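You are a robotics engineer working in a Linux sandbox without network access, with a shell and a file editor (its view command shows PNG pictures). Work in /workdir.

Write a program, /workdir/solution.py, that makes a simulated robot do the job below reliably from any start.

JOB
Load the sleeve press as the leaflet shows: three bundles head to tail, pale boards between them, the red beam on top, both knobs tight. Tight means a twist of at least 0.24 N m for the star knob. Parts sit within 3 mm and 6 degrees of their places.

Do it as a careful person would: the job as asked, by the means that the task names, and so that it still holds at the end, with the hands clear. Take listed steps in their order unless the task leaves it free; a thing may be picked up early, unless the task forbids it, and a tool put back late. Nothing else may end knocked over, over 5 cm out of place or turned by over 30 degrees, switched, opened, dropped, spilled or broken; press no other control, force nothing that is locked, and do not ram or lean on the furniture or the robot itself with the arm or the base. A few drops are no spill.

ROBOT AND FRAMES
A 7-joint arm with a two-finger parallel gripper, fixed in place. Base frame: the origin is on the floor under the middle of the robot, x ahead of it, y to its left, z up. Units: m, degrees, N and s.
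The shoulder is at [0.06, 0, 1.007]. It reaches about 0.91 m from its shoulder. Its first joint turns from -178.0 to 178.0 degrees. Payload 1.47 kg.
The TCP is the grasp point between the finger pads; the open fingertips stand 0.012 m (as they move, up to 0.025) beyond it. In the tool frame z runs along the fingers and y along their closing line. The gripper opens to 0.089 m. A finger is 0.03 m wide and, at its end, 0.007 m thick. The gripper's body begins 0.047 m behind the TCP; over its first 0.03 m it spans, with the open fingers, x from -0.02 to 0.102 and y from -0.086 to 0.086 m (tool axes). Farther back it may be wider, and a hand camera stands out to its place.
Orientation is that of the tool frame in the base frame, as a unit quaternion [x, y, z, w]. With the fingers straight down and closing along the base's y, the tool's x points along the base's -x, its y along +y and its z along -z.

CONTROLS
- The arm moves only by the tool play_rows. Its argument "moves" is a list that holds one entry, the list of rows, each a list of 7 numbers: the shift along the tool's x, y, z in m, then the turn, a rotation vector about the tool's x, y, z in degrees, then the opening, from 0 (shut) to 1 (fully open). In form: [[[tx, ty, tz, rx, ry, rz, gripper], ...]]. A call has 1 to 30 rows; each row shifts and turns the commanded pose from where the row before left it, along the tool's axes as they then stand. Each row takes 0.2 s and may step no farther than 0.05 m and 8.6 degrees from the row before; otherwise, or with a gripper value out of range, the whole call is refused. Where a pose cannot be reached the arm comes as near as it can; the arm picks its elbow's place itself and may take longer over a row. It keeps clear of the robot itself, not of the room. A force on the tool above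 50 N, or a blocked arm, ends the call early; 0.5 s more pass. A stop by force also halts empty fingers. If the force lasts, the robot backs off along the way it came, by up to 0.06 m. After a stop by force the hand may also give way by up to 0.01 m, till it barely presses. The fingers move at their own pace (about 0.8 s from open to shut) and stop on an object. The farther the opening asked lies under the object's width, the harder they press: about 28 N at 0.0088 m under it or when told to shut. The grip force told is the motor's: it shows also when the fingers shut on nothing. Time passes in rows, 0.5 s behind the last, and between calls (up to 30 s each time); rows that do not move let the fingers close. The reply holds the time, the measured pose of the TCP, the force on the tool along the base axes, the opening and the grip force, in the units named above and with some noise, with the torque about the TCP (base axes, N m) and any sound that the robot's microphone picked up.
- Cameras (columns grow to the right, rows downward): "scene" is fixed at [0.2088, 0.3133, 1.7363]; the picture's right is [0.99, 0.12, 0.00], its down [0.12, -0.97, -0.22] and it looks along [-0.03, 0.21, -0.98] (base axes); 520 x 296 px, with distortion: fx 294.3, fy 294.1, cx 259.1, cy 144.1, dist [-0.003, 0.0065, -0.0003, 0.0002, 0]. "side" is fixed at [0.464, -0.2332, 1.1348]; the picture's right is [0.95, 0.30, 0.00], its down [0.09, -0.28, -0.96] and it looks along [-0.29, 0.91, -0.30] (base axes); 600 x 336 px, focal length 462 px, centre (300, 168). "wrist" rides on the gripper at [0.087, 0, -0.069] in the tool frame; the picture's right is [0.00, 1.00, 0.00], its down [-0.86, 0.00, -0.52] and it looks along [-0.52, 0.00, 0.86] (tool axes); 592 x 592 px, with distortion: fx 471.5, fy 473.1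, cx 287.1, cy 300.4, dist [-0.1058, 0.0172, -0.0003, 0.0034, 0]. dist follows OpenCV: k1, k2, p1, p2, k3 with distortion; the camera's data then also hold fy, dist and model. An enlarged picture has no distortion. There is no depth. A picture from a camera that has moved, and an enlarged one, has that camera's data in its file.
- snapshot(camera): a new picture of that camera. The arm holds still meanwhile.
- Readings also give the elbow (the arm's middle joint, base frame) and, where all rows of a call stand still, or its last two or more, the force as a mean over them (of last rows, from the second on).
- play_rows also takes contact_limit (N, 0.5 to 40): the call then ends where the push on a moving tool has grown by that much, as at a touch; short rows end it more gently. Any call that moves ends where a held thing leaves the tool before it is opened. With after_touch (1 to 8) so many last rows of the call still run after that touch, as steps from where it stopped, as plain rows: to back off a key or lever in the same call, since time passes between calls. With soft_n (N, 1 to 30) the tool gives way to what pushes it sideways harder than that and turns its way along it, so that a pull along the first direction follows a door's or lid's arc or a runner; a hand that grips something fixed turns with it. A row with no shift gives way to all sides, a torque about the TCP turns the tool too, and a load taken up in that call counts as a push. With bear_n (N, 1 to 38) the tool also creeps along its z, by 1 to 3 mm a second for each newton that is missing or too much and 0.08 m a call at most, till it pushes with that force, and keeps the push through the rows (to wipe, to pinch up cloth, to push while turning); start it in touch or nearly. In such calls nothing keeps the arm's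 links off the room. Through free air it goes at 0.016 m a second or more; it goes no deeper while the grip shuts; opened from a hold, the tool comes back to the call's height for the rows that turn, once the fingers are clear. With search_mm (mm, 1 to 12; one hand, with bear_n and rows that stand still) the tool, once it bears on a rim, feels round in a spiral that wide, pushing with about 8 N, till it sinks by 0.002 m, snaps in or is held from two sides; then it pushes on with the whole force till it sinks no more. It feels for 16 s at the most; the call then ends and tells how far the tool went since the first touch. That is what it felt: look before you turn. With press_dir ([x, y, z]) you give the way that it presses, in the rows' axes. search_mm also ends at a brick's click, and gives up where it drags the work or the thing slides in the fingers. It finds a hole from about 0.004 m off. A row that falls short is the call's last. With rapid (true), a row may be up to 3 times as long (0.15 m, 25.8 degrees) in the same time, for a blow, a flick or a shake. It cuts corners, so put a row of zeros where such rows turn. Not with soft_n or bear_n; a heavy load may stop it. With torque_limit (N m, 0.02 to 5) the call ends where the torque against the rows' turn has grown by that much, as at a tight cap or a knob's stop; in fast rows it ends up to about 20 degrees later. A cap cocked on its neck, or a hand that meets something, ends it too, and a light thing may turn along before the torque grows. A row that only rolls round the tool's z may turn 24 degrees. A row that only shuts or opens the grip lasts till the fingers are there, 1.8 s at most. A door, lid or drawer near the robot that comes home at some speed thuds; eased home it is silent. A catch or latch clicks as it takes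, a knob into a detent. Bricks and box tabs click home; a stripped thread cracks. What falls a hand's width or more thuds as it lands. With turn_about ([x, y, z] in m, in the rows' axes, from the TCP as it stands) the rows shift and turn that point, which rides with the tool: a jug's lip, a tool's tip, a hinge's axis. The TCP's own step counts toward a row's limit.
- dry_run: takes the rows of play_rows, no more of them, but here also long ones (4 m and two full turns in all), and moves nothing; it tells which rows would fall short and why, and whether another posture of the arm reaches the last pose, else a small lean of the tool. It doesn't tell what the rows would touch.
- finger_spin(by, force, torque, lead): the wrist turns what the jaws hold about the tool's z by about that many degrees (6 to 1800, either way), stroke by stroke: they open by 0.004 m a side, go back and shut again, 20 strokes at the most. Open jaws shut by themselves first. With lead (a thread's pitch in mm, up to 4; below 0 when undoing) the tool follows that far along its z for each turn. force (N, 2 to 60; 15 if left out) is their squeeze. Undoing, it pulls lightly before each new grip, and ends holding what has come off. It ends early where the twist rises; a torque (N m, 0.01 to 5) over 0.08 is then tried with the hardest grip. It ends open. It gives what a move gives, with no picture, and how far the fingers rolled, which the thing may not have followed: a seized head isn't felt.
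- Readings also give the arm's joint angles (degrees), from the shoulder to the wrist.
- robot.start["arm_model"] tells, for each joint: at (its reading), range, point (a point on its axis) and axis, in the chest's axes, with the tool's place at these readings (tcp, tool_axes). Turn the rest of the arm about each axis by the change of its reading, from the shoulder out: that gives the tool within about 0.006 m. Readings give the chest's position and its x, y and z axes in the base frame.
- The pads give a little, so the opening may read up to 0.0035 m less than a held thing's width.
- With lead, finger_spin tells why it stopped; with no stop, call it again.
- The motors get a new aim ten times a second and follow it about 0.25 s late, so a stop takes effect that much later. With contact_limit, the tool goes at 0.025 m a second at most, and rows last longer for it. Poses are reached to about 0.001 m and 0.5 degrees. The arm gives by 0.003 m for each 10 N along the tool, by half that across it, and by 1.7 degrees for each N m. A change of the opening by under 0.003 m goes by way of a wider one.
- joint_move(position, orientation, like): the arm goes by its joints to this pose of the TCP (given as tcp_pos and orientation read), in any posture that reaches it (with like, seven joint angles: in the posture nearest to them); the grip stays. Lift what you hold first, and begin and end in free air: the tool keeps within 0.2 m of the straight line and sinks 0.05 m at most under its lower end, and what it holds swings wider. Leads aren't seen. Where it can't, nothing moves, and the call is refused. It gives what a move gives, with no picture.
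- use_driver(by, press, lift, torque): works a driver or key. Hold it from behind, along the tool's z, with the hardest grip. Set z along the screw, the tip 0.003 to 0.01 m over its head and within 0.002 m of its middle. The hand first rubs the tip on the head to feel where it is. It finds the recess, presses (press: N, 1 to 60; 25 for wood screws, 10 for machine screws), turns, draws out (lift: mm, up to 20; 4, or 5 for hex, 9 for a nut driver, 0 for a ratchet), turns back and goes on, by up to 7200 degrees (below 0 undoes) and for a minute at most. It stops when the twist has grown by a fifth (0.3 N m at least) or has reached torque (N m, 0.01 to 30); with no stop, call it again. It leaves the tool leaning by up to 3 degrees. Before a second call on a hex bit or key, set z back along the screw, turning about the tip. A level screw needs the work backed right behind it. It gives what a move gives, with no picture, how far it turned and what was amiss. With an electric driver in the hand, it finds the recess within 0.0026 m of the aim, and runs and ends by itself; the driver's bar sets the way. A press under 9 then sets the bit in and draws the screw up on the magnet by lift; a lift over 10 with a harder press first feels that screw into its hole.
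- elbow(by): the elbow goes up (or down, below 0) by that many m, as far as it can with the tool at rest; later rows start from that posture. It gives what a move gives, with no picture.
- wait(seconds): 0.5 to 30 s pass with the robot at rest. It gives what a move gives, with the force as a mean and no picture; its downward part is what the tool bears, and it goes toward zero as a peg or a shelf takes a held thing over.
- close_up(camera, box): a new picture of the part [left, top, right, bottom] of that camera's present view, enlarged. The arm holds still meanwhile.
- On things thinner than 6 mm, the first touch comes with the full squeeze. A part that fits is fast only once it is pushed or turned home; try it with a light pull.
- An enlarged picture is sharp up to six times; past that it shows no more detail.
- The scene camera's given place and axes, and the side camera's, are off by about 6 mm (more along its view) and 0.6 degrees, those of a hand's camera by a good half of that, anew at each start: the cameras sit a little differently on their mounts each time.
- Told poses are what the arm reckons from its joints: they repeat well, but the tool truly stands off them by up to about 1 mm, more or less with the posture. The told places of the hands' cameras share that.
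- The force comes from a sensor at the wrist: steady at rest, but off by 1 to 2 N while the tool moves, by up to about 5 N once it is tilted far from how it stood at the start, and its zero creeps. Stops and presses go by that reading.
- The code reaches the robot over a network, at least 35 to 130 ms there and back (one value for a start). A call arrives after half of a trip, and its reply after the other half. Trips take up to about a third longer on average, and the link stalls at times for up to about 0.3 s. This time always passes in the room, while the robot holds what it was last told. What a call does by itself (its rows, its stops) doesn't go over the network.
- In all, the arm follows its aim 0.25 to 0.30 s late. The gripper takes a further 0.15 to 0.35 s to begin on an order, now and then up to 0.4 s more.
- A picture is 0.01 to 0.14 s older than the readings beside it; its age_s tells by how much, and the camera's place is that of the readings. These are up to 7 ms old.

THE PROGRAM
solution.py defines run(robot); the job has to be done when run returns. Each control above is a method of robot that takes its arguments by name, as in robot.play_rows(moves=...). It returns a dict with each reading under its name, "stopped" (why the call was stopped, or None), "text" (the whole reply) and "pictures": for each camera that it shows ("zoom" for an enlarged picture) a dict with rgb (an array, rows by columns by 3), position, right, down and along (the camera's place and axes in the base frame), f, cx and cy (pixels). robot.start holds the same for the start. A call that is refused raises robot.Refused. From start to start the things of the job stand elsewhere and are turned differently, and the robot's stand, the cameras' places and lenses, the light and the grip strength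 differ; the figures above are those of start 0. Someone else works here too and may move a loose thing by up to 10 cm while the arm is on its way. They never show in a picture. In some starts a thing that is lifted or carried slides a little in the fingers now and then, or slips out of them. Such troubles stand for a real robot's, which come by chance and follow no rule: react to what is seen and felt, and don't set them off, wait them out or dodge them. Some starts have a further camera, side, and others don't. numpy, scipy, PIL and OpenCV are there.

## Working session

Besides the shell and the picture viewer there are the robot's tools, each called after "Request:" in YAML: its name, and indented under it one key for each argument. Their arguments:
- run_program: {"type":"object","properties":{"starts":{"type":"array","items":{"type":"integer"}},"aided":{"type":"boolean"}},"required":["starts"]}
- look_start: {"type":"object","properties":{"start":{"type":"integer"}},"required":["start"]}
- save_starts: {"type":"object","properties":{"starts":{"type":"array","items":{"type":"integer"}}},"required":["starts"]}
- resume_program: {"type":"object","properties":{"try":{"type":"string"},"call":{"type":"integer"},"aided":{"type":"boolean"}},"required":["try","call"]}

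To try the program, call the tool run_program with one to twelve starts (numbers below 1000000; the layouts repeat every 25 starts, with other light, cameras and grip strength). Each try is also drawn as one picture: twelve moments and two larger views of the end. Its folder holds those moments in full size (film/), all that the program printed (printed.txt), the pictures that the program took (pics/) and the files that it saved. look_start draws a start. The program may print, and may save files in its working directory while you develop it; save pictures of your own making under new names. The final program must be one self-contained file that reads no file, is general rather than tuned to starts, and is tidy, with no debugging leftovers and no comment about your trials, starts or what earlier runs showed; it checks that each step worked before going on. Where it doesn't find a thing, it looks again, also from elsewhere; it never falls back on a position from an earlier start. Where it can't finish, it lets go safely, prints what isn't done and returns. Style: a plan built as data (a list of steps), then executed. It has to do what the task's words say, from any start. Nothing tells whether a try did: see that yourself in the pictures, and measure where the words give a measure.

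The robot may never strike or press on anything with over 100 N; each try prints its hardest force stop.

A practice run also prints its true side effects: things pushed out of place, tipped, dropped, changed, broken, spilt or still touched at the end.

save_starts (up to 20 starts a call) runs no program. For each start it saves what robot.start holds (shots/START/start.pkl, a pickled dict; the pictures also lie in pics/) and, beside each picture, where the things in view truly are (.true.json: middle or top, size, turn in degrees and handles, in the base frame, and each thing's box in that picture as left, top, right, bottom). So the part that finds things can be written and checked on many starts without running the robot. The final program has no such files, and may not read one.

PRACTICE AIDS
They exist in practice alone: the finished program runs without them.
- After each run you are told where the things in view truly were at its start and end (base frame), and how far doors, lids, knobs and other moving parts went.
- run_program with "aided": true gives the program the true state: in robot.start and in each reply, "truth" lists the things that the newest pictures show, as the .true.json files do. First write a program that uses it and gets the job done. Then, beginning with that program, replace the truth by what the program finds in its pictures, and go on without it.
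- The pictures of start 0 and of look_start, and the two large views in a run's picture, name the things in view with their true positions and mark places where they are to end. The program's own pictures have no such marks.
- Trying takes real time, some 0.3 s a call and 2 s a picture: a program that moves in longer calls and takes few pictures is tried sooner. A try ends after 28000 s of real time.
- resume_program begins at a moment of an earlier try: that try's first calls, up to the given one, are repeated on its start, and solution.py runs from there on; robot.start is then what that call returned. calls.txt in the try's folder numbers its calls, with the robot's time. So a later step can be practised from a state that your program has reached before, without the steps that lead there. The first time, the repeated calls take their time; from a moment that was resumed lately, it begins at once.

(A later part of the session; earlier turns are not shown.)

```bash
cd /workdir; cat src/e_bench.py
```

```text
# ------------------------------------------------------------------------------------- bench

LEFT, RIGHT = -1, 1
SUPPLY = {BUNDLE: 3, BOARD: 2, BEAM: 1, KNOB: 2}

# The stack from the bed up, with the yaw of each part; a bundle's wide end points that way.
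LAYERS = [(BUNDLE, 0), (BOARD, 0), (BUNDLE, 180), (BOARD, 0), (BUNDLE, 0), (BEAM, 0)]

# The kit in the press frame, as blocks that reach down from a top face: its middle and its size.
KIT_TOP, RAIL_TOP, TABLE_TOP, LEAFLET_Y = -0.016, -0.006, -0.028, 0.18
KIT_MIDDLE, WORKTOP = (0, -0.03, KIT_TOP), (0.82, 0.38)
FLOORS = [(KIT_MIDDLE, KIT.size), ((0, 0, TABLE_TOP), (2, 2))]
SUPPORTS = [((0, 0, 0), BED.size)] + [((x, y, RAIL_TOP), (length, 0.01)) for y in (-0.03, 0.07)
                                      for x, length in ((-0.22, 0.15), (0.175, 0.05))]
RODS = [((x, 0, ROD_HEIGHT), ROD.size) for x in (-ROD_X, ROD_X)]
LEAFLET = [((0, y + 0.02, TABLE_TOP + 1.4 * (y - 0.14)), (0.8, 0.04)) for y in np.arange(LEAFLET_Y, 0.35, 0.04)]
RAIL_SLOTS = {BOARD: (-0.177, 0.02), BEAM: (0.175, 0.02)}

# Grips, the best first: the hand's tilt, the pads' offset from the part's middle towards the
# camera, and how far the fingers reach below its top. The tilt lifts the camera over the rods.
GRIPS = {BUNDLE: [(tilt, 0, depth) for depth in (0.017, 0.012) for tilt in (13, 20, 27, 35)],
         BOARD: [(tilt, offset, depth) for depth in (0.016, 0.008) for offset in (0.026, 0.014, 0.036)
                 for tilt in (20, 25, 30, 35)],
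         BEAM: [(tilt, offset, 0.014) for offset in (0.025, 0.012, 0.034) for tilt in (8, 14, 22, 30)],
         KNOB: [(tilt, 0, 0.013) for tilt in (0, 1, 2, 3, 4)]}

# Further grips, which are good enough to shift a part that lies badly.
ROUGH_GRIPS = {kind: [(tilt, side * offset, depth) for offset in offsets for side in (1, -1)[:1 + bool(offset)]
                      for depth in depths for tilt in (5, 18, 32)]
               for kind, offsets, depths in ((BUNDLE, (0, 0.02, 0.04), (0.016, 0.009)),
                                             (BOARD, (0, 0.025, 0.05, 0.07), (0.008,)),
                                             (BEAM, (0, 0.02, 0.04), (0.014, 0.008)),
                                             (KNOB, (0,), (0.013,)))}


@dataclass(eq=False)
class Thing:
    kind: Kind
    pose: np.ndarray

    @property
    def tumbled(self):
        return slant_of(self.pose) > (12 if self.kind is KNOB else 35)

    @property
    def corners(self):
        return carry(self.pose, np.vstack(self.kind.solids))

    @property
    def spine(self):
        """Points along its middle line."""
        length, width, height = self.kind.size
        return carry(self.pose, np.linspace((width - length, 0, -height), (length - width, 0, -height), 15) / 2)

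    def top(self, scale=1.0):
        """Points round and along its top face, drawn in towards the middle by the scale."""
        along = np.linspace((-0.5, 0, 0), (0.5, 0, 0), 15) * self.kind.size
        return carry(self.pose, scale * np.r_[self.kind.edges[:, :3], along])

    @property
    def blocks(self):
        """Blocks that hold it, each as the pose and the size of a top face."""
        if self.tumbled:
            box = level((0, 0, 0), yaw_of(self.pose))
            corners = carry(inverse(box), self.corners)
            low, high = corners.min(0), corners.max(0)
            return [(box @ level((*(low + high)[:2] / 2, high[2])), high - low)]
        if self.kind is BUNDLE:
            return [(self.pose @ level((x, 0, 0)), (0.03, 0.045 + BUNDLE.taper * x))
                    for x in (0, -0.03, 0.03, -0.06, 0.06)]
        return [(self.pose, self.kind.size)]


@dataclass
class Grip:
    """A way to take a part and the place that it can be brought to that way."""
    tool: np.ndarray      # in the part's frame
    width: float
    opening: float
    place: np.ndarray


def tool_on(width, way, tilt, offset, depth):
    tip, (sin, cos) = fingertip(width), (np.sin(np.radians(tilt)), np.cos(np.radians(tilt)))
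    origin = (offset - (tip - 0.006) * sin, 0, tip * cos + 0.015 * sin - depth)
    return level((0, 0, 0), way) @ frame(hand(0, tilt), origin)


def clearances(points, pose, size):
    """How far each of the points keeps from a block that reaches down from this top face."""
    local = carry(inverse(pose), points)
    return np.max(np.c_[abs(local[:, :2]) - np.array(size[:2]) / 2, local[:, 2]], 1)


def keep_off(points, blocks, margin):
    return all(clearances(points, *block).min() > margin for block in blocks)


def is_free(tool, openings, blocks):
    """Whether the hand can come down to this pose, with each of the openings, and touch no block."""
    return all(keep_off(carry(tool, points), blocks, margin) for opening in openings
               for points, margin in zip(hand_points(round(opening, 3)), (0.001, 0.003)))


def finger_ends(tool):
    return carry(tool, [(0, side * 0.03, 0.02) for side in (-1, 1)])


def aligned(pose, other, kind):
    """Of the poses in which the thing looks the same, the one nearest to the other."""
    turn = yaw_of(pose) - yaw_of(other)
    return pose @ level((0, 0, 0), wrap(turn, kind.period) - turn)


def overlap(a, b):
    """Whether two things would reach into each other."""
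    apart, (_, width, height) = a.spine[:, None] - b.spine, np.add(a.kind.size, b.kind.size)
    return np.any((np.linalg.norm(apart[..., :2], axis=2) < width / 6) & (abs(apart[..., 2]) < height / 4))


class Bench:
    """What is known of the press and the parts, and how the hand can get at them."""

    def __init__(self):
        self.press = None
        self.loose = []       # the parts known to lie about
        self.stack = []       # the parts in the press, from the bed up
        self.knobs = {}       # the knobs that are on their rods, by side
        self.shunned = []     # the points at which fingers have failed to take a part

    @property
    def fitted(self):
        return [*self.stack, *self.knobs.values()]

    @property
    def missing(self):
        """The kinds of which a part isn't accounted for."""
        return [kind for kind, count in SUPPLY.items()
                if sum(thing.kind is kind for thing in self.fitted + self.loose) < count]

    @property
    def stack_height(self):
        return sum(thing.kind.size[2] for thing in self.stack)

    @property
    def next_layer(self):
        """The kind of part that goes on the stack next, and the poses that it may have there."""
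        kind, yaw = LAYERS[len(self.stack)]
        return kind, [self.press @ level((0, 0, self.stack_height + kind.size[2]), turn)
                      for turn in np.arange(yaw, yaw + 360, kind.period)]

    @property
    def intruders(self):
        """The loose parts that lie on the press or lean over it."""
        zone = [(self.press @ frame(spin("x", 180), 0.007 * UP), np.add(BED.size, 0.04))]
        return [part for part in self.loose if not keep_off(np.r_[part.top(), part.corners], zone, 0)]

    def rod_top(self, side):
        return self.press @ level((side * ROD_X, 0, ROD_HEIGHT))

    def above_stack(self, thing):
        """How far the thing's foot is above the top of the stack."""
        return thing.pose[2, 3] - thing.kind.size[2] - self.press[2, 3] - self.stack_height

    def blocks(self, fixtures, things):
        return ([(self.press @ level(top), size) for top, size in fixtures]
                + [block for thing in things for block in thing.blocks])

    def obstacles(self, but=None):
        return self.blocks(FLOORS + SUPPORTS + RODS + LEAFLET,
                           [thing for thing in self.loose + self.fitted if thing is not but])

    def ground(self, points):
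        """The height of the table, kit or stack under the points."""
        return max(pose[2, 3] for pose, size in self.blocks(FLOORS + SUPPORTS, self.stack)
                   if clearances(points * (1, 1, 0) + (pose[2, 3] - 0.01) * UP, pose, size).min() < 0)

    def lies_flat(self, thing, tolerance=0.0045):
        rise = thing.pose[2, 3] - thing.kind.size[2] - self.ground(thing.top(0.8))
        return abs(rise) < tolerance and (slant_of(thing.pose) < 3.5 or thing.kind is KNOB and not thing.tumbled)

    def covering(self, part):
        """The loose parts that lie on top of this one."""
        return [other for other in self.loose if other is not part and not keep_off(part.top(), other.blocks, -0.003)]

    def take_in(self, tolerance):
        """Counts a loose part as the stack's next layer if it sits in that place, and tells whether one does."""
        kind, places = self.next_layer
        for part, place in product(self.loose, places):
            if (part.kind is kind and gap(part.pose, place) < tolerance and twist(part.pose, place) < 3
                    and abs(self.above_stack(part)) < 0.004):
                self.loose.remove(part)
                self.stack.append(part)
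                return True
        return False

    # ---- finding the parts in views

    def resting(self, view, thing):
        """The pose of a thing that was seen in the view; if that is nearly flat, it is taken to be so."""
        if not self.lies_flat(thing):
            return thing.pose
        top = self.ground(thing.top(0.8)) + thing.kind.size[2]
        return view.slid_to(level(thing.pose[:3, 3], yaw_of(thing.pose)), top)

    def guesses(self, views, kind):
        """Rough poses for a part, each with its view: as if it lay on the kit or the stack, then higher."""
        on_stack, tried = carry(self.press, (0, 0, self.stack_height + kind.size[2])), []
        for view in views:
            eye, along = view.pose[:3, 3], view.pose[:3, 2]
            on_kit = eye + along * (self.press[2, 3] + KIT_TOP + 0.006 + kind.size[2] - eye[2]) / along[2]
            for guess in candidates(view, kind, on_kit, 0.24, SUPPLY[kind] + 1) + candidates(view, kind, on_stack, 0.1, 1):
                tried.append((view, guess))
                yield view, guess
        for rise, (view, guess) in product((0.012, 0.024), tried):
            yield view, view.slid_to(guess, guess[2, 3] + rise)

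    def is_new(self, thing):
        return (thing.kind in self.missing and carry(inverse(self.press), thing.pose[:3, 3])[1] < LEAFLET_Y
                and not any(overlap(thing, other) for other in self.fitted + self.loose))

    def list_parts(self, views):
        """Notes the loose parts whose borders show in the views; poorer fits count only where no good one does."""
        self.loose, doubtful = [], []
        for kind in self.missing:
            for view, guess in self.guesses(views, kind):
                if self.is_new(Thing(kind, guess)):
                    sighting = fit(views, kind, guess, FALLEN, (16, 12, 6, 3, 3))
                    thing = Thing(kind, sighting.pose)
                    if sighting.sure and (self.lies_flat(thing, 0.0025) if kind is KNOB else not thing.tumbled):
                        thing.pose = self.resting(view, thing)
                        if sighting.match > 0.85 and self.is_new(thing):
                            self.loose.append(thing)
                        doubtful.append((sighting.merit, thing))
                if kind not in self.missing:
                    break
        for _, thing in sorted(doubtful, key=lambda option: -option[0]):
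            if self.is_new(thing):
                self.loose.append(thing)

    def remainder(self, view):
        middle = self.press @ level(KIT_MIDDLE)
        bodies = [carry(self.press @ level(top), slab(*size[:2], top[2] - KIT_TOP)) for top, size in SUPPORTS + RODS]
        bodies += [carry(thing.pose, solid) for thing in self.fitted + self.loose for solid in thing.kind.solids]
        return Remainder(view, carry(middle, KIT.edges[:, :3]),
                         carry(middle, oblong(*WORKTOP, GREY, z=TABLE_TOP - KIT_TOP)[:, :3]), bodies)

    def odd_spots(self, views):
        """The points on the kit or table where the views agree that something unknown lies, the clearest first."""
        x, y = np.meshgrid(*(np.arange(-side / 2, side / 2, 0.004) for side in WORKTOP))
        points = carry(self.press @ level(KIT_MIDDLE), np.c_[x.ravel(), y.ravel(), np.full(x.size, 0.008)])
        votes = np.array([self.remainder(view).at(points) for view in views])
        score = cv2.blur((votes.sum(0) / (abs(votes).sum(0) + 1)).reshape(x.shape), (5, 5)).ravel()
        spots = []
        while len(spots) < 3 and score.max() > 0.3:
            spot = points[score.argmax()]
            spots.append(np.r_[spot[:2], self.ground(spot[None])])
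            score[np.linalg.norm(points - spot, axis=1) < 0.04] = 0
        return spots

    # ---- planning

    def entry_rise(self, kind, place):
        """How far above its place a part is lined up: just over the rods if it goes onto them."""
        if kind in (BOARD, BEAM) and gap(place, self.press) < 0.01:
            return self.press[2, 3] + ROD_HEIGHT + 0.005 + kind.size[2] - place[2, 3]
        return 0.004 if kind is KNOB else 0.012

    def can_take(self, tool, openings, blocks):
        return (reachable(tool) and reachable(shifted(tool, 0.03 * UP)) and is_free(tool, openings, blocks)
                and all(np.linalg.norm(finger_ends(tool) - point, axis=1).min() > 0.012 for point in self.shunned))

    def plan_grip(self, part, places, shapes=None):
        """The best grip that takes the part to one of the places, or None."""
        kind, blocks = part.kind, self.obstacles(but=part)
        for (tilt, offset, depth), spare in product(shapes or GRIPS[kind], (0.016, 0.009)):
            options = []
            for way in range(0, 360, 15 if kind is KNOB else 180):
                width = kind.width + kind.taper * (-offset if way else offset)
                tool, openings = tool_on(width, way, tilt, offset, depth), (width, width + spare)
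                take = part.pose @ tool
                for place in places if self.can_take(take, openings, blocks) else []:
                    if kind is KNOB:
                        place = place @ level((0, 0, 0), bearing(place @ tool) - heading_of(place @ tool))
                    put = place @ tool
                    if reachable(put) and reachable(shifted(put, self.entry_rise(kind, place) * UP)):
                        cost = abs(roll_of(take)) + 3 * abs(wrap(heading_of(put) - yaw_of(self.press) - 170))
                        options.append((cost, Grip(tool, *openings, place)))
            for _, grip in sorted(options, key=lambda option: option[0]):
                if is_free(grip.place @ grip.tool, (grip.width, grip.opening), blocks):
                    return grip
        return None

    def rests(self, part):
        """Free places for the part: on its rails, else the nearest ones at the front of the kit."""
        kind, blocks = part.kind, self.obstacles(but=part)
        height = kind.size[2]
        places = sorted((self.press @ level((x, y, KIT_TOP + height))
                         for x, y in product(np.arange(-0.22, 0.23, 0.02), (-0.115, -0.14, -0.165))),
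                        key=lambda place: gap(place, part.pose))
        if kind in RAIL_SLOTS:
            places.insert(0, self.press @ level((*RAIL_SLOTS[kind], RAIL_TOP + height), 90))
        for room in (0.02, 0.012):
            for place, way in product(places, (0, 180)):
                rest = Thing(kind, place @ level((0, 0, 0), way))
                if keep_off(rest.top() + (room + 0.001 - height) * UP, blocks, room):
                    yield rest.pose

    def plan_righting(self, knob):
        """A pinch across a tumbled knob's head, and a place where the hand, tilted otherwise, leaves it
        more nearly upright; or None. A knob that is let go at a slant below a limit tips towards upright."""
        blocks, openings = self.obstacles(but=knob), (KNOB.width, KNOB.width + 0.02)
        head, tilts = carry(knob.pose, (0, 0, -0.0065)), range(-30, 61, 5)
        on_head = slant_of(knob.pose) > 170
        headings = yaw_of(knob.pose) + np.arange(90, 450, 30 if on_head else 180)
        pinches = [(0.004, 0, 0.022)] if on_head else [(0, 0, 0.0155), (-0.005, 0, 0.0155)]
        spot = next(self.rests(knob), knob.pose)[:3, 3] + (0.004 - KNOB.size[2]) * UP
        options = []
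        for heading, tilt, pinch in product(headings, tilts, pinches):
            take = frame(hand(heading, tilt), head - hand(heading, tilt) @ pinch)
            if self.can_take(take, openings, blocks):
                tool = inverse(knob.pose) @ take
                for turn, new_tilt in product((-60, 0, 60), tilts):
                    place = standing(KNOB, hand(bearing(level(spot)) + turn, new_tilt) @ tool[:3, :3].T, spot)
                    turns_left = np.searchsorted((24, 68, 108), slant_of(place))
                    effort = abs(tilt - 15) + abs(new_tilt - 15) + abs(roll_of(take)) / 10 + abs(turn) / 10
                    options.append((1000 * turns_left + 1.5 * slant_of(place) + effort, Grip(tool, *openings, place)))
        for _, grip in sorted(options, key=lambda option: option[0]):
            put = grip.place @ grip.tool
            if reachable(put) and is_free(put, openings, blocks):
                return grip
        return None

    def plan_shift(self, part):
        """A grip that takes a badly lying part to where it lies better, or None."""
        if part.tumbled:
            return self.plan_righting(part) if part.kind is KNOB else None
        rests = (rest for rest in self.rests(part) if gap(rest, part.pose) > 0.005)
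        shapes = GRIPS[part.kind] * self.lies_flat(part) + ROUGH_GRIPS[part.kind]
        for places in (islice(rests, 2), islice(rests, 16)):
            if grip := self.plan_grip(part, list(places), shapes):
                return grip
        return None

    def plan_drag(self, part):
        """A pose with the shut fingers on top of the part, and the pull that gives it the most room; or None."""
        blocks, (top, _) = self.obstacles(but=part), part.blocks[0]
        foot = part.corners[:, 2].min()
        outline = part.top() * (1, 1, 0) + foot * UP
        walls = [(pose, size) for pose, size in blocks if pose[2, 3] > foot + 0.004]

        def room(pull):
            apart = np.min([clearances(outline + pull, *wall) for wall in walls], 0)
            on_kit = -clearances(outline + pull - UP, self.press @ level(KIT_MIDDLE), KIT.size)
            return np.mean(np.minimum(apart, 0.025) + np.minimum(on_kit, 0))

        toppling = part.tumbled and part.kind is not KNOB
        pulls = [0.04 * spin("z", yaw_of(top) + way)[:, 0] for way in range(90, 450, 180 if toppling else 45)]
        for pull, tilt, offset, way in product(sorted(pulls, key=room, reverse=True)[:2], (0, 15, 30),
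                                               np.array([0, -0.2, 0.2]) * part.kind.size[0], range(0, 360, 90)):
            touch = level(carry(top, (offset, 0, 0)), yaw_of(top)) @ tool_on(0, way, tilt, 0, 0)
            if all(self.can_take(shifted(touch, pull * share), [0], blocks) for share in (0, 0.5, 1)):
                return touch, pull
        return None
```

```bash
cd /workdir; cat src/f_job.py | head -270
```

```text
# --------------------------------------------------------------------------------------- job

TABLE_GUESS = 0.74        # where the search for the kit begins; the bed's height is then felt
TIGHT = 0.24              # N m
ATTEMPTS = 8

# Views: the x and y looked at, the hand's heading and tilt, and the distance.
FRONT_VIEW = (0, 0, 90, 28, 0.36)
OVERVIEWS = [(-0.17, -0.03, 90, 28, 0.40), (0.17, -0.03, 90, 28, 0.40)]
OUTER_VIEWS = [(0.33, -0.05, 90, 20, 0.36), (0, -0.16, 90, 20, 0.36), (-0.32, -0.08, 90, 28, 0.36),
               (0, 0.09, 180, 20, 0.32)]
BED_VIEWS = [(0, 0, 45, 28, 0.28), (0, 0, 135, 20, 0.28), (0, 0, 220, 15, 0.27)]

# Shifts along x and y and turns with which a part that has met a rod's tip is tried anew.
TRIALS = [(0, 0, 0), (0, 0, 0), (0.001, 0, 0), (-0.001, 0, 0), (0, 0.001, 0), (0, -0.001, 0),
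          (0, 0, 0.6), (0, 0, -0.6)]


def facing_robot(pose):
    """The level pose whose y points away from the robot."""
    away = bearing(pose) - 90
    return level(pose[:3, 3], away + wrap(yaw_of(pose) - away, 180))


class Job(Bench):
    """The bench with the arm that works at it."""

    def __init__(self, robot):
        super().__init__()
        self.arm = Arm(robot)
        self.mount = np.eye(4)
        self.held = None      # the part in the fingers, with its pose in the tool frame
        self.taken_from = None
        self.knob_grips = {}  # the tool's pose in the frame of each knob that is on a rod
        self.surveys = 0

    @property
    def travel_height(self):
        """The height at which the hand, and what hangs from it, passes over everything."""
        tops = [self.rod_top(LEFT)[2, 3]] + [thing.corners[:, 2].max() for thing in self.fitted + self.loose]
        hang = -(self.held.corners @ self.arm.aim[2, :3]).min() if self.held else 0
        return max(tops) + max(0.046, hang + 0.012)

    def travel(self, goal):
        if self.held is None:
            self.arm.unwind(self.travel_height)
        self.arm.travel(goal, self.travel_height)

    # ---- looking

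    def look(self):
        view = View(self.arm.picture("wrist"), self.mount)
        view.hide_fingers(self.arm.pose, self.arm.width)
        return view

    def face(self, x, y, heading, tilt, distance):
        self.arm.opening = FULL_OPENING
        self.travel(aimed_at(carry(self.press, (x, y, 0)), yaw_of(self.press) + heading, tilt, distance))

    def look_from(self, *view):
        self.face(*view)
        return self.look()

    def find_press(self):
        """Finds the bed roughly: the kit board from the scene camera, then the bed from the wrist."""
        for swing in (0, -50, 100):
            if swing:
                pivot = level(SHOULDER)
                self.arm.move(pivot @ level((0, 0, 0), swing) @ inverse(pivot) @ self.arm.pose)
            scene = View(self.arm.picture("scene"))
            for kit in candidates(scene, KIT, np.r_[SHOULDER[:2], TABLE_GUESS + KIT.size[2]], 0.85, 2):
                self.press = facing_robot(kit) @ level((0, 0.03, -KIT_TOP))
                beds = detect(self.look_from(*FRONT_VIEW), BED, self.press[:3, 3], 0.12)
                if beds:
                    self.press = facing_robot(beds[0].pose)
                    return
        raise Setback("the press wasn't found")

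    def feel_bed(self):
        """Takes the bed's height from a touch with the shut fingers."""
        arm = self.arm
        arm.opening = 0
        touch = self.press @ tool_on(0, 180, 20, 0.01, 0)
        self.travel(shifted(touch, 0.02 * UP))
        if not arm.feel(shifted(touch, -0.02 * UP), 3):
            raise Setback("the bed wasn't felt")
        self.press = at_height(self.press, carry(arm.pose, (-0.015, 0, fingertip(0)))[2])
        arm.move(shifted(arm.aim, 0.02 * UP))

    def bed_border(self, view):
        return [find_edges(view, BED, aligned(bed.pose, self.press, BED), 2)
                for bed in detect(view, BED, self.press[:3, 3], 0.03)[:1]]

    def rod_borders(self, side):
        """Looks straight down on a rod's tip, with the hand standing as it does over a held board."""
        top, axes = self.rod_top(side), hand(yaw_of(self.press) + 180, 20)
        self.travel(frame(axes, top[:3, 3] + 0.14 * UP - axes @ CAMERA))
        view = self.look()
        tips = candidates(view, ROD, top[:3, 3], 0.007, 1)
        if not tips:
            raise Setback("a rod's tip wasn't seen")
        tip = find_edges(view, ROD, level(tips[0][:3, 3], yaw_of(top)), 1.5)
        tip.points = carry(inverse(self.press) @ top, tip.points)
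        return [tip] * 4 + [find_edges(view, BED, fit([view], BED, self.press).pose, 2)]

    def measure_press(self):
        """Fits the camera's mount and the press to views of the bed, then of the rods as well."""
        views = [self.look_from(*view) for view in OVERVIEWS + BED_VIEWS]
        borders = sum(map(self.bed_border, views), [])
        if len(borders) < 3:
            raise Setback("the bed wasn't seen well")
        self.mount, self.press, _ = calibrate(borders, self.press)
        borders += self.rod_borders(LEFT) + self.rod_borders(RIGHT)
        self.mount, self.press, miss = calibrate(borders, self.press)
        if miss > 1.5:
            raise Setback("the views of the press disagree")

    def survey(self):
        """Finds the loose parts anew, each time from other sides. A bundle on top of the stack is
        looked at too, since a falling part may have knocked it aside."""
        turn = (0, 25, -25)[self.surveys % 3]
        self.surveys += 1
        views = [self.look_from(x, y, heading + turn, *rest) for x, y, heading, *rest in OVERVIEWS + OUTER_VIEWS]
        top = self.stack.pop() if self.stack and self.stack[-1].kind is BUNDLE else None
        self.list_parts(views)
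        if top and not self.take_in(0.002):
            if self.covering(top) and all(part.kind is not BUNDLE for part in self.intruders):
                self.stack.append(top)
        for spot in self.odd_spots(views):
            if self.missing and all(gap(level(spot), part.pose) > 0.03 for part in self.loose):
                self.inspect(spot, views)

    def inspect(self, spot, views):
        """Looks at a spot from three more sides, and notes the missing part whose silhouette shows there."""
        x, y, _ = carry(inverse(self.press), spot)
        views = views + [self.look_from(x, y, heading, -10, 0.28) for heading in (15, 165, 240)]
        remainders = [self.remainder(view) for view in views]
        _, share, pose, kind = max(((*fit_silhouette(remainders, kind, spot), kind) for kind in self.missing),
                                   key=lambda result: result[0])
        if share > 0.6:
            self.loose.append(Thing(kind, pose))

    def take_stock(self):
        if self.missing:
            self.survey()

    def follow(self, thing):
        """Measures a part anew in a wrist picture, and returns how far it was off."""
        view = self.look()
        sighting = fit([view], thing.kind, thing.pose)
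        if sighting.match < 0.75:
            sighting = max([sighting, *detect(view, thing.kind, thing.pose[:3, 3], 0.03)],
                           key=lambda s: s.match)
        if not sighting.sure:
            raise Setback(f"the {thing.kind.name} isn't seen where it was")
        pose = aligned(self.resting(view, Thing(thing.kind, sighting.pose)), thing.pose, thing.kind)
        outline = thing.kind.edges[:, :3]
        off = np.linalg.norm(carry(pose, outline) - carry(thing.pose, outline), axis=1).max()
        thing.pose = pose
        return off

    def measure_held(self):
        """Measures how the part sits in the fingers, and returns where it is."""
        kind, view = self.held.kind, self.look()
        if abs(self.arm.width - kind.width) > 0.006:
            raise Setback(f"the {kind.name} isn't between the fingers")
        guess = self.arm.pose @ self.held.pose
        sighting = fit([view], kind, guess, HELD)
        for pitch in (0, -6, 6):
            if sighting.match < 0.7:
                slid = max((fit([view], kind, guess @ nudge((x, 0, 0, 0, pitch, 0)), HELD)
                            for x in np.arange(-0.012, 0.013, 0.003)), key=lambda s: s.match)
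                sighting = slid if slid.match > sighting.match + 0.15 else sighting
        if sighting.match < 0.5:
            raise Setback(f"the {kind.name} can't be made out in the fingers")
        pose = sighting.pose
        if kind is KNOB and abs(pose[2, 3] - guess[2, 3]) < 0.004:      # too small to tell its distance
            pose = view.slid_to(pose, guess[2, 3])
        self.held.pose = inverse(self.arm.pose) @ pose
        return pose

    # ---- handling

    def pick(self, part, plan):
        """Takes the part with the grip that plan gives for it, and returns that grip's place. A part
        that lies flat is watched on the way down, and the grip is planned anew as it is seen better."""
        arm, watch = self.arm, self.lies_flat(part)
        grip = plan(part)
        try:
            for rise in (0.10, 0.035):
                self.hover(part, grip, rise)
                if watch and self.follow(part) > 0.001:
                    grip = plan(part) or grip
            self.close_on(part, grip, watch)
        except Setback:
            self.shunned += list(finger_ends(part.pose @ grip.tool))
            raise
        self.shunned = []
        self.loose.remove(part)
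        self.held, self.taken_from = Thing(part.kind, inverse(grip.tool)), part.pose
        arm.move(shifted(arm.aim, 0.012 * UP), 0.004)
        return grip.place

    def hover(self, part, grip, rise):
        arm, take = self.arm, part.pose @ grip.tool
        above = drawn_in(shifted(take, rise * way_out(take)))
        arm.opening = grip.opening
        if gap(above, arm.pose) < 0.04 and twist(above, arm.pose) < 16:
            arm.move(above)
        else:
            self.travel(above)

    def close_on(self, part, grip, watch):
        """Lowers the fingers round the part and shuts them."""
        arm, name, take = self.arm, part.kind.name, part.pose @ grip.tool
        self.hover(part, grip, 0.03)
        if arm.feel(take, 5) and arm.pose[2, 3] > take[2, 3] + 0.003:
            raise Setback(f"the fingers met something beside the {name}")
        if watch and self.follow(part) > 0.005:
            raise Setback(f"the {name} was moved")
        arm.grip(0)
        if abs(arm.width - grip.width) > 0.006:
            arm.grip(grip.opening)
            raise Setback(f"the fingers missed the {name}")

    def tool_for(self, place):
        """The tool pose that brings the held part to the place; a knob is only shifted."""
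        if self.held.kind is not KNOB:
            return place @ inverse(self.held.pose)
        return shifted(self.arm.aim, place[:3, 3] - (self.arm.aim @ self.held.pose)[:3, 3])

    def is_at(self, pose, place, tolerance):
        """Whether the held part's ends, or a knob's middle, are within tolerance of the place."""
        turn = 0 if self.held.kind is KNOB else np.radians(twist(pose, place))
        return gap(pose, place) < tolerance and turn * ROD_X < 1.5 * tolerance

    def bring_over(self, place):
        self.travel(at_height(place @ inverse(self.held.pose), self.travel_height))
        self.measure_held()

    def line_up(self, place, rise):
        """Holds the part that far over the place, allowing for how it sits in the fingers."""
        kind, over = self.held.kind, shifted(place, rise * UP)
        for tolerance in (0.0007, 0.0007, 0.001, 0.0015):
            if not is_free(self.tool_for(place), [kind.width + 0.004], self.obstacles()):
                raise Setback(f"the {kind.name} has slid too far in the fingers")
            if kind is KNOB and slant_of(self.arm.pose @ self.held.pose) > 6:
                raise Setback("the knob sits askew in the fingers")
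            self.arm.settle(self.tool_for(over))
            if self.is_at(self.measure_held(), over, tolerance):
                return
        raise Setback(f"the {kind.name} can't be lined up")

    def lower(self, place):
        """Lowers the held part till it bears on something, and returns how far it is above the place."""
        arm = self.arm
        arm.feel(at_height(arm.aim, self.tool_for(place)[2, 3] - 0.004), 4)
        return (arm.pose @ self.held.pose)[2, 3] - place[2, 3]

    def seat(self, place):
        """Brings the held part down to its place on the stack, over the rods if it has holes."""
        kind = self.held.kind
        entry = self.entry_rise(kind, place)
        for x, y, yaw in TRIALS:
            self.line_up(place @ level((x, y, 0), yaw), entry)
            short = self.lower(place)
            for _ in range(3):
                if 0.003 < short < entry - 0.011:      # on the rods, and only rubbing
                    short = self.lower(place)
```

```bash
cd /workdir; cat src/f_job.py | tail -n +271
```

```text
            if short <= 0.003:
                break
            self.arm.move(shifted(self.arm.aim, (entry - short) * UP), 0.005)
            self.measure_held()
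        else:
            raise Setback(f"the {kind.name} stops {short * 1000:.0f} mm above its place")
        for _ in range(3):
            if self.is_at(self.measure_held(), place, 0.0009):
                return
            self.arm.move(shifted(self.arm.aim, 0.003 * UP))
            self.arm.settle(self.tool_for(shifted(place, 0.003 * UP)))
            self.lower(place)

    def let_go(self):
        """Opens the fingers, draws them up, and returns the part as it was left."""
        arm = self.arm
        part = Thing(self.held.kind, arm.pose @ self.held.pose)
        self.held = None
        arm.grip(arm.width + 0.014)
        arm.move(shifted(arm.aim, 0.03 * UP), 0.01)
        return part

    def lay_down(self, place):
        """Carries the held part to a place on the kit, only just lifted if the way is clear."""
        arm, put, blocks = self.arm, place @ inverse(self.held.pose), self.obstacles()
        height = min(max(arm.aim[2, 3], put[2, 3]) + 0.04, self.travel_height)
        load = np.vstack([self.held.top(), self.held.corners, *hand_points(round(arm.width, 3))])
        if not all(keep_off(carry(pose, load), blocks, 0.015)
                   for pose in path(at_height(arm.aim, height), at_height(put, height), 0.02)):
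            height = self.travel_height
        arm.travel(shifted(put, 0.025 * UP), height)
        self.lower(place)
        return self.let_go()

    def drag(self, part):
        """Pulls a part that leaves no room for the fingers aside, with the fingertips on its top."""
        arm, plan = self.arm, self.plan_drag(part)
        if plan is None:
            raise Setback(f"there is no way to get at the {part.kind.name}")
        touch, pull = plan
        arm.opening = 0
        self.travel(shifted(touch, 0.015 * UP))
        self.loose.remove(part)
        if arm.feel(shifted(touch, -0.02 * UP), 4):
            arm.play([arm.aim] * 3 + path(arm.aim, shifted(arm.aim, pull), 0.004), bear_n=10)
        arm.move(shifted(arm.aim, 0.03 * UP), 0.01)

    def make_way(self, parts):
        """Shifts one of the parts. Unless it lay flat beside the press, all is looked at anew."""
        layers, part = len(self.stack), next(filter(self.plan_shift, parts), None)
        if part is None:
            self.drag(parts[0])
        elif self.lies_flat(part) and not self.intruders:
            self.loose.append(self.lay_down(self.pick(part, self.plan_shift)))
        else:
            self.lay_down(self.pick(part, self.plan_shift))
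        self.take_stock()
        if len(self.stack) < layers:
            raise Setback("the top bundle has been knocked aside")

    def fetch(self, kind, places):
        """Takes a loose part of that kind for one of the places, and returns that place. What lies on
        the press goes first, and parts that lie badly, or on top of those wanted, are shifted."""
        plan = partial(self.plan_grip, places=places)
        for _ in range(6):
            intruders = self.intruders
            parts = sorted(intruders or [part for part in self.loose if part.kind is kind], key=self.precedence)
            if not parts:
                raise Setback(f"no {kind.name} was found")
            for part in parts if len(intruders) < 2 else []:
                if part.kind is kind and self.lies_flat(part) and not self.covering(part) and plan(part):
                    return self.pick(part, plan)
            self.make_way([top for part in parts for top in self.covering(part) or [part]])
        raise Setback(f"no {kind.name} can be gripped")

    def precedence(self, part):
        """Bundles are taken from left to right, other parts from the press outwards."""
        x = carry(inverse(self.press), part.pose[:3, 3])[0]
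        return x if part.kind is BUNDLE else abs(x)

    def free_hand(self):
        """Lays down what the fingers hold and raises the hand. The loose parts may now be anywhere."""
        arm = self.arm
        arm.do("wait", seconds=0.5)
        if self.held and arm.width > 0.015:
            tool, blocks = inverse(self.held.pose), self.obstacles()
            rests = (rest for rest in self.rests(Thing(self.held.kind, self.taken_from))
                     if reachable(rest @ tool) and is_free(rest @ tool, [arm.width + 0.014], blocks))
            self.lay_down(next(rests, self.taken_from))
        self.held = None
        if self.press is not None and arm.pose[2, 3] < self.travel_height - 0.03:
            arm.move(shifted(arm.aim, 0.03 * way_out(arm.aim)), 0.01)
            arm.rise_to(self.travel_height)
        self.loose = []

    # ---- the steps

    def add_layer(self):
        """Lays the next part on the stack, and sees that it sits in its place."""
        kind, places = self.next_layer
        for tolerance in (0.0014, 0.0014, 0.0018, 0.0022, 0.0025) if kind is BUNDLE else [0.0025] * 4:
            if self.take_in(tolerance):
                return
            place = self.fetch(kind, places)
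            if gap(self.taken_from, place) < 0.01 and twist(self.taken_from, place) < 8:
                self.measure_held()
            else:
                self.bring_over(place)
            self.seat(place)
            self.loose.append(self.let_go())
            self.arm.rise_to(self.travel_height)
            self.follow(self.loose[-1])
        raise Setback(f"the {kind.name} doesn't stay in its place")

    def stack_up(self, layers):
        """Builds the stack up to that many layers."""
        self.take_stock()
        while len(self.stack) < layers:
            self.add_layer()

    def set_knob(self, side):
        """Slips a knob over a rod's tip, down to where the thread begins."""
        arm = self.arm
        self.take_stock()
        place = self.fetch(KNOB, [shifted(self.rod_top(side), KNOB.size[2] * UP)])
        grip = inverse(self.held.pose)
        self.bring_over(place)
        for _ in range(3):
            self.line_up(place, self.entry_rise(KNOB, place))
            self.lower(place)
            arm.play([arm.aim] * 5, bear_n=8, search_mm=4)
            knob = self.measure_held()
            if place[2, 3] - knob[2, 3] > 0.6 * PLAIN_TIP and gap(knob, place) < 0.007:
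                self.knobs[side], self.knob_grips[side] = Thing(KNOB, shifted(place, -PLAIN_TIP * UP)), grip
                self.held = None
                return
            arm.move(shifted(arm.aim, 0.012 * UP), 0.005)
            self.measure_held()
        raise Setback("the knob doesn't go onto the rod")

    def reach_knob(self, side):
        """Brings the fingers round a knob that is on its rod, unless they are there already."""
        arm, tool = self.arm, self.knobs[side].pose @ self.knob_grips[side]
        arm.opening = KNOB.width + 0.016
        if np.linalg.norm((tool - arm.pose)[:3, 3]) > 0.014:
            self.travel(shifted(tool, 0.025 * UP))
            if arm.feel(tool, 5):
                raise Setback("the fingers met something beside the knob")
        elif gap(tool, arm.pose) > 0.0025:
            arm.grip(arm.opening)
            arm.settle(frame(arm.aim[:3, :3], tool[:3, 3]))

    def turn_knob(self, side, angle, **limits):
        """Turns a knob down by about the angle, and returns why it stopped short, if it did."""
        knob = self.knobs[side]
        stopped = self.arm.do("finger_spin", by=float(min(angle, 1800)), lead=PITCH * 1000, **limits)
        descent = self.arm.reply["fingers rolled"] / 360 * PITCH
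        knob.pose = shifted(knob.pose, -min(descent, self.above_stack(knob)) * UP)
        return stopped

    def leave_knob(self, side):
        """Draws the open fingers up, and sees that the knob is as far down as it was turned."""
        arm, knob = self.arm, self.knobs[side]
        arm.move(shifted(arm.aim, 0.025 * UP), 0.01)
        seen = detect(self.look(), KNOB, knob.pose[:3, 3], 0.005)
        if not seen:
            raise Setback("the knob isn't seen on its rod")
        if seen[0].pose[2, 3] > knob.pose[2, 3] + 0.0045:
            knob.pose = at_height(knob.pose, seen[0].pose[2, 3])
            raise Setback("the knob hasn't gone down its rod")

    def run_down(self, side):
        """Turns a knob down to just above the beam, so that the beam stays level till both are on."""
        self.reach_knob(side)
        for _ in range(4):
            angle = 360 * (self.above_stack(self.knobs[side]) - 0.0007) / PITCH
            if angle < 40 or self.turn_knob(side, angle):
                break
        self.leave_knob(side)

    def tighten(self, side, torque):
        """Turns a knob till it resists with the torque or, if the fingers slip first, is surely tight."""
        self.reach_knob(side)
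        reached = 0
        for _ in range(3):
            if reached < torque:
                stopped = self.turn_knob(side, 720, torque=torque)
                slipped = re.search(r"about ([\d.]+) N m", stopped)
                reached = torque if "asked for" in stopped else float(slipped[1]) if slipped else reached
        self.leave_knob(side)
        if reached < TIGHT + 0.02:
            raise Setback("the knob doesn't come tight")


PLAN = [
    ("find the press", Job.find_press),
    ("feel the bed's height", Job.feel_bed),
    ("measure the press", Job.measure_press),
    ("lay the first bundle, wide end to the right", Job.stack_up, 1),
    ("lay the first board", Job.stack_up, 2),
    ("lay the second bundle, wide end to the left", Job.stack_up, 3),
    ("lay the second board", Job.stack_up, 4),
    ("lay the third bundle, wide end to the right", Job.stack_up, 5),
    ("lay the red beam", Job.stack_up, 6),
    ("set a knob on the left rod", Job.set_knob, LEFT),
    ("run the left knob down", Job.run_down, LEFT),
    ("set a knob on the right rod", Job.set_knob, RIGHT),
    ("run the right knob down", Job.run_down, RIGHT),
    ("tighten the right knob", Job.tighten, RIGHT, 0.33),
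    ("tighten the left knob", Job.tighten, LEFT, 0.33),
    ("check that the right knob is still tight", Job.tighten, RIGHT, 0.29),
    ("check that the left knob is still tight", Job.tighten, LEFT, 0.29),
    ("take the hand away", Job.face, *FRONT_VIEW),
]


def carry_out(job, name, action, *arguments):
    """Does one step, with new tries after setbacks, and tells whether it worked."""
    for attempt in range(ATTEMPTS):
        try:
            if attempt:
                job.free_hand()
            action(job, *arguments)
            return True
        except Setback as setback:
            print(f"{name}: {setback}")
    return False


def run(robot):
    job = Job(robot)
    for number, step in enumerate(PLAN):
        if not carry_out(job, *step):
            carry_out(job, "let go", Job.free_hand)
            print("Not done:", "; ".join(name for name, *_ in PLAN[number:]))
            return
    print("The press is loaded and both knobs are tight.")
```

```bash
cd /workdir; cat dbg.py inject.py build.sh mkinj.sh vw.py t19.py show.sh
```

```text
# ---- dev hooks
import time as _t, sys as _sys, pickle as _pk
_FN=[0]
_LOG=open('dbg.txt','w',buffering=1); _J=[None]
def _p(*a): print(*a,file=_LOG)
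def _f(pose):
    j=_J[0]
    if j is not None and j.press is not None: pose=inverse(j.press)@pose
    e=Rotation.from_matrix(pose[:3,:3]).as_euler('ZYX',degrees=True)
    return '[%.1f %.1f %.1f | %.1f p%.1f r%.1f]'%(*pose[:3,3]*1000,*e)
def _ft(pose):
    j=_J[0]
    if j is not None and j.press is not None: pose=inverse(j.press)@pose
    return '[%.1f %.1f %.1f | h%.1f t%.1f]'%(*pose[:3,3]*1000,heading_of(pose),np.degrees(np.arcsin(pose[2,0])))
_init=Job.__init__
def _i(self,robot): _init(self,robot); _J[0]=self
Job.__init__=_i
_do=Arm.do; _N=[0]
_STD=('clock','tcp_pos','orientation','contact_force','wrist_torque','grip_width','finger_force','joint angles','elbow','chest position','chest axes','mean force','stops so far',"joints allow a turn about the tool's z of",'truth')
def _d(self,control,**k):
    try: return _do(self,control,**k)
    finally:
        _N[0]+=1; r=self.reply
        ex=' / '.join(l for l in r['text'].split('\n') if l.split(':')[0] not in _STD)
        f=_sys._getframe(1); names=[]
        while f and len(names)<4: names.append(f.f_code.co_name); f=f.f_back
        names=[n for n in names if n not in('play','_w','<listcomp>')]
        kk={a:(round(float(b),2) if isinstance(b,float) else b) for a,b in k.items() if a not in('moves','position','orientation','like')}
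        ex=ex.replace('the force on the tool changed by as much as was asked; the commanded pose now lies on the row\'s line, as far along as the tool got','TOUCH')
        if control!='snapshot':
            _p(f"  {_N[0]} t{r['clock']:.0f} {'<'.join(names[:3])} {len(k['moves'][0]) if 'moves' in k else control} {kk or ''} {_ft(self.pose)} w{r['grip_width']*1000:.1f} F{r['contact_force']} J{np.round(r['joint angles']).astype(int).tolist()} S{stretch(self.pose):.3f} {ex[:260]}")
Arm.do=_d
_pic=Arm.picture
def _pc(self,cam):
    r=_pic(self,cam); _N[0]+=1
    d=(inverse(self.pose)@View(r).told)[:3,3]*1000
    _p(f"  {_N[0]} snapshot {cam} {d.round(1) if cam=='wrist' else ''}"); return r
Arm.picture=_pc
def _wrap(name,show):
    f=getattr(Job,name)
    def _w(self,*a,**k):
        r=f(self,*a,**k); _p('>',name,show(self,r,*a)); return r
    setattr(Job,name,_w)
    for i,s in enumerate(PLAN):
        if s[1] is f: PLAN[i]=(s[0],_w,*s[2:])
_wrap('measure_press',lambda s,r:f"press {(s.press[:3,3]*1000).round(1)} {yaw_of(s.press):.2f} mount {(s.mount[:3,3]*1000).round(1)} {Rotation.from_matrix(s.mount[:3,:3]).as_rotvec(degrees=True).round(2)}")
_wrap('list_parts',lambda s,r,v:' '.join(t.kind.name+_f(t.pose) for t in s.loose))
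_wrap('follow',lambda s,r,t:f"{t.kind.name} {_f(t.pose)} off {r*1000:.1f}")
_wrap('measure_held',lambda s,r:f"{s.held.kind.name} {_f(s.arm.pose@s.held.pose)} in hand {(s.held.pose[:3,3]*1000).round(1)}")
_wrap('lower',lambda s,r,p:f"short {r*1000:.1f} {_f(s.arm.pose@s.held.pose)}")
_wrap('leave_knob',lambda s,r,side:f"{_f(s.knobs[side].pose)} above {s.above_stack(s.knobs[side])*1000:.1f}")
_wrap('turn_knob',lambda s,r,side,a:f"{side} by {a:.0f} -> {r} above {s.above_stack(s.knobs[side])*1000:.1f}")
_wrap('plan_shift',lambda s,r,p:f"{p.kind.name} "+(f"take {_ft(p.pose@r.tool)} off {r.tool[0,3]*1000:.0f} open {(r.opening-r.width)*1000:.0f} put {_ft(r.place@r.tool)} slant {slant_of(r.place):.0f}" if r else 'None'))
_wrap('plan_drag',lambda s,r,p:f"{p.kind.name} "+(f"touch {_ft(r[0])} pull {(r[1]@s.press[:3,:3]*1000).round()}" if r else 'None'))
_fs=fit_silhouette
def fit_silhouette(rem,kind,spot):
    r=_fs(rem,kind,spot); _p(f"    silhouette {kind.name} {_f(r[2])} cover {r[0]:.0f} share {r[1]:.2f}"); return r
_fit=fit
def fit(views,kind,guess,*a,**k):
    view=views[0]; r=_fit(views,kind,guess,*a,**k); n=_sys._getframe(1).f_code.co_name
    if len(views)>1: return r
    if n not in('detect','<listcomp>','<genexpr>') or (n!='<genexpr>' and kind is KNOB and 'leave_knob' in (_sys._getframe(2).f_code.co_name,_sys._getframe(3).f_code.co_name)):
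        j=_J[0]; _FN[0]+=1
        _p(f"    fit#{_FN[0]} {n} {kind.name} {_f(r.pose)} {r.seen:.2f}/{r.match:.2f}")
        with open('fits.pkl','ab') as f: _pk.dump(dict(i=_FN[0],n=n,told=view.told,mount=view.mount,kind=kind.name,guess=guess,a=a,pose=r.pose,tool=j.arm.pose,w=j.arm.width,press=j.press),f)
    return r
_co=carry_out
def carry_out(job,name,*a):
    _p('=====',name); return _co(job,name,*a)
_print=print
def print(*a,**k):
    _print(*a,**k)
    if 'file' not in k: _print('!!!',*a,file=_LOG)

# ---- dev: induced drops
import zlib as _z, json as _js
_R=[None]; _DONE={}; _TR={}
def _rng(job):
    if _R[0] is None: _R[0]=np.random.default_rng(_z.crc32(job.arm.robot.start['pictures']['wrist']['rgb'].tobytes())+SEED)
    return _R[0]
def _truth(job,tag):
    out=[]
    for t in _TR.values():
        if any(n in t['name'] for n in('bundle','pressing','beam','knob')):
            c=carry(inverse(job.press),t['centre'])*1000
            out.append(f"{t['name'].split()[-1]}({c[0]:.0f},{c[1]:.0f},{c[2]:.0f} y{wrap(t['yaw']-yaw_of(job.press)):.0f} t{t['tilt']})")
    _p('TRUTH',tag,*sorted(set(out)))
def _look(self):
    r=self.arm.robot.snapshot(camera='wrist'); _N[0]+=1; _p(f"  {_N[0]} snapshot wrist")
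    view=View(r['pictures']['wrist'],self.mount); view.hide_fingers(self.arm.pose,self.arm.width)
    tr=r.get('truth') or []
    for t in tr: _TR[t['name'],tuple(t['centre'])]=t
    with open('views.pkl','ab') as f: _pk.dump(dict(n=_N[0],survey=self.surveys,who=[_sys._getframe(i).f_code.co_name for i in (1,2,3)],told=view.told,mount=view.mount,tool=self.arm.pose,w=self.arm.width,press=self.press,truth=list(tr),stack=[(t.kind.name,t.pose) for t in self.stack],knobs={s:t.pose for s,t in self.knobs.items()},loose=[(t.kind.name,t.pose) for t in self.loose]),f)
    return view
Job.look=_look
_bo=Job.bring_over
def _drop(self,place):
    arm=self.arm; kind=self.held.kind; R=_rng(self)
    key=(len(self.stack),len(self.knobs))
    if key not in _DONE:
        _DONE[key]=1
        if R.random()<P_DROP[kind.name]:
            goal=at_height(place@inverse(self.held.pose),self.travel_height)
            if R.random()<P_LIFT:
                poses=path(arm.aim,at_height(arm.aim,self.travel_height),0.02); u=-1; k=R.integers(3,len(poses)+1); poses+=poses[-1:]*3
            else:
                arm.rise_to(self.travel_height)
                poses=path(arm.aim,goal,0.03); u=R.random()*U_MAX; k=int(u*len(poses))
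                if k>3: arm.play(poses[:k-3]); poses=poses[k-3:]; k=3
                poses=poses[:k+4]
            rows=[[*map(float,step_between(a,b)),0.0 if i<k-1 else (kind.width+0.02)/FULL_OPENING] for i,(a,b) in enumerate(zip([arm.aim,*poses],poses))]
            arm.do('play_rows',moves=[rows]); arm.opening=FULL_OPENING; self.held=None
            arm.do('wait',seconds=2)
            _p('DROP',kind.name,round(u,2),_ft(arm.pose))
            raise Setback(f"injected drop of the {kind.name}")
    return _bo(self,place)
Job.bring_over=_drop
_sv=Job.survey
def _survey(self):
    _TR.clear()
    try: _sv(self)
    finally: _truth(self,''); _p('FOUND',*(t.kind.name+'(%.0f,%.0f,%.0f y%.0f t%.0f)'%(*carry(inverse(self.press)@t.pose,(0,0,-t.kind.size[2]/2))*1000,yaw_of(inverse(self.press)@t.pose),slant_of(t.pose)) for t in self.loose),'stack',len(self.stack))
Job.survey=_survey
SEED=0; P_LIFT=.4; U_MAX=.7
PLAN[:]=[s for s in PLAN if not s[0].startswith(('run the','tighten','check'))]
#!/bin/bash
cd /workdir; cat src/[a-f]_*.py > V.py; cp V.py solution.py
[ "$1" = final ] || cat dbg.py >> solution.py
python3 -c "import ast;ast.parse(open('solution.py').read())"
#!/bin/bash
# mkinj.sh 'settings' : solution.py with induced drops
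cd /workdir; ./build.sh; cat inject.py >> solution.py; echo "$1" >> solution.py
from fv import *
def views(d):
    out=[]
    with open(d+'/views.pkl','rb') as f:
        while True:
            try: out.append(pickle.load(f))
            except EOFError: return out
def rd(r): return glob.glob('runs/'+r+'*')[0]
def truth_of(V):
    T={}
    for e in V:
        for t in e['truth']:
            if any(n in t['name'] for n in('bundle','pressing','beam','knob')):
                k={'bundle':'bundle','board':'board','beam':'beam','knob':'knob'}[t['name'].split()[-1]]
                c=carry(inverse(e['press']),t['centre'])*1000
                if not any(k==a and np.linalg.norm(c-b)<3 for a,b,_,_ in T.values()): T[len(T)]=(k,c,wrap(t['yaw']-yaw_of(e['press'])),t['tilt'])
    return list(T.values())
def st(t): return f"{t[0]}({t[1][0]:.0f},{t[1][1]:.0f},{t[1][2]:.0f} y{t[2]:.0f} t{t[3]})"
from t15 import *
import sys
def bench(e):
    b=Bench(); b.press=e['press']
    b.stack=[Thing(KINDS[k],p) for k,p in e.get('stack',[])]; b.knobs={s:Thing(KNOB,p) for s,p in e.get('knobs',{}).items()}
    return b
def report(b,T):
    out=[]; used=[]
    for p in b.loose:
        c=centre(p.kind,p.pose,b.press); t=min((t for t in T if t[0]==p.kind.name),key=lambda t:np.linalg.norm(t[1]-c),default=None)
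        if t is None or np.linalg.norm(t[1]-c)>15: out.append(f"FALSE {p.kind.name}({c[0]:.0f},{c[1]:.0f},{c[2]:.0f})"); continue
        used.append(id(t)); out.append(f"{p.kind.name[:2]} e{np.linalg.norm(t[1]-c):.1f}"+(f" t{t[3]}/{slant_of(p.pose):.0f}" if t[3] or slant_of(p.pose)>.01 else '')+('' if b.lies_flat(p) else '^'))
    return ' | '.join(out)+' MISSING '*bool(b.missing)+' '.join(st(t) for t in T if id(t) not in used and KINDS[t[0]] in b.missing and np.hypot(*t[1][:2])>5)
if __name__=='__main__':
  for d in sorted(glob.glob('runs/028*')):
    V=views(d); e=V[-1]
    W=V[-9:-3]; vs=[viewof(d,x) for x in W]; b=bench(e); t0=time.time(); b.list_parts(vs)
    print('     drop ',report(b,truth_of(V[-9:])),[(carry(inverse(b.press),s)*1000).round().tolist() for s in b.odd_spots(vs)],'%.0fs'%(time.time()-t0))
#!/bin/bash
# show.sh RUN from to [width] : compact log lines
d=$(ls -d runs/$1*|head -1)
sed -n "$2,$3p" $d/dbg.txt | grep -v ' snapshot ' | sed -e 's/ J\[[^]]*\]//; s/ S0\.[0-9]*//; s/move<travel<travel/trav/; s/the force on the tool changed by as much as was asked; the calls* ends* here/TOUCH/' | cut -c1-${4:-170}
```

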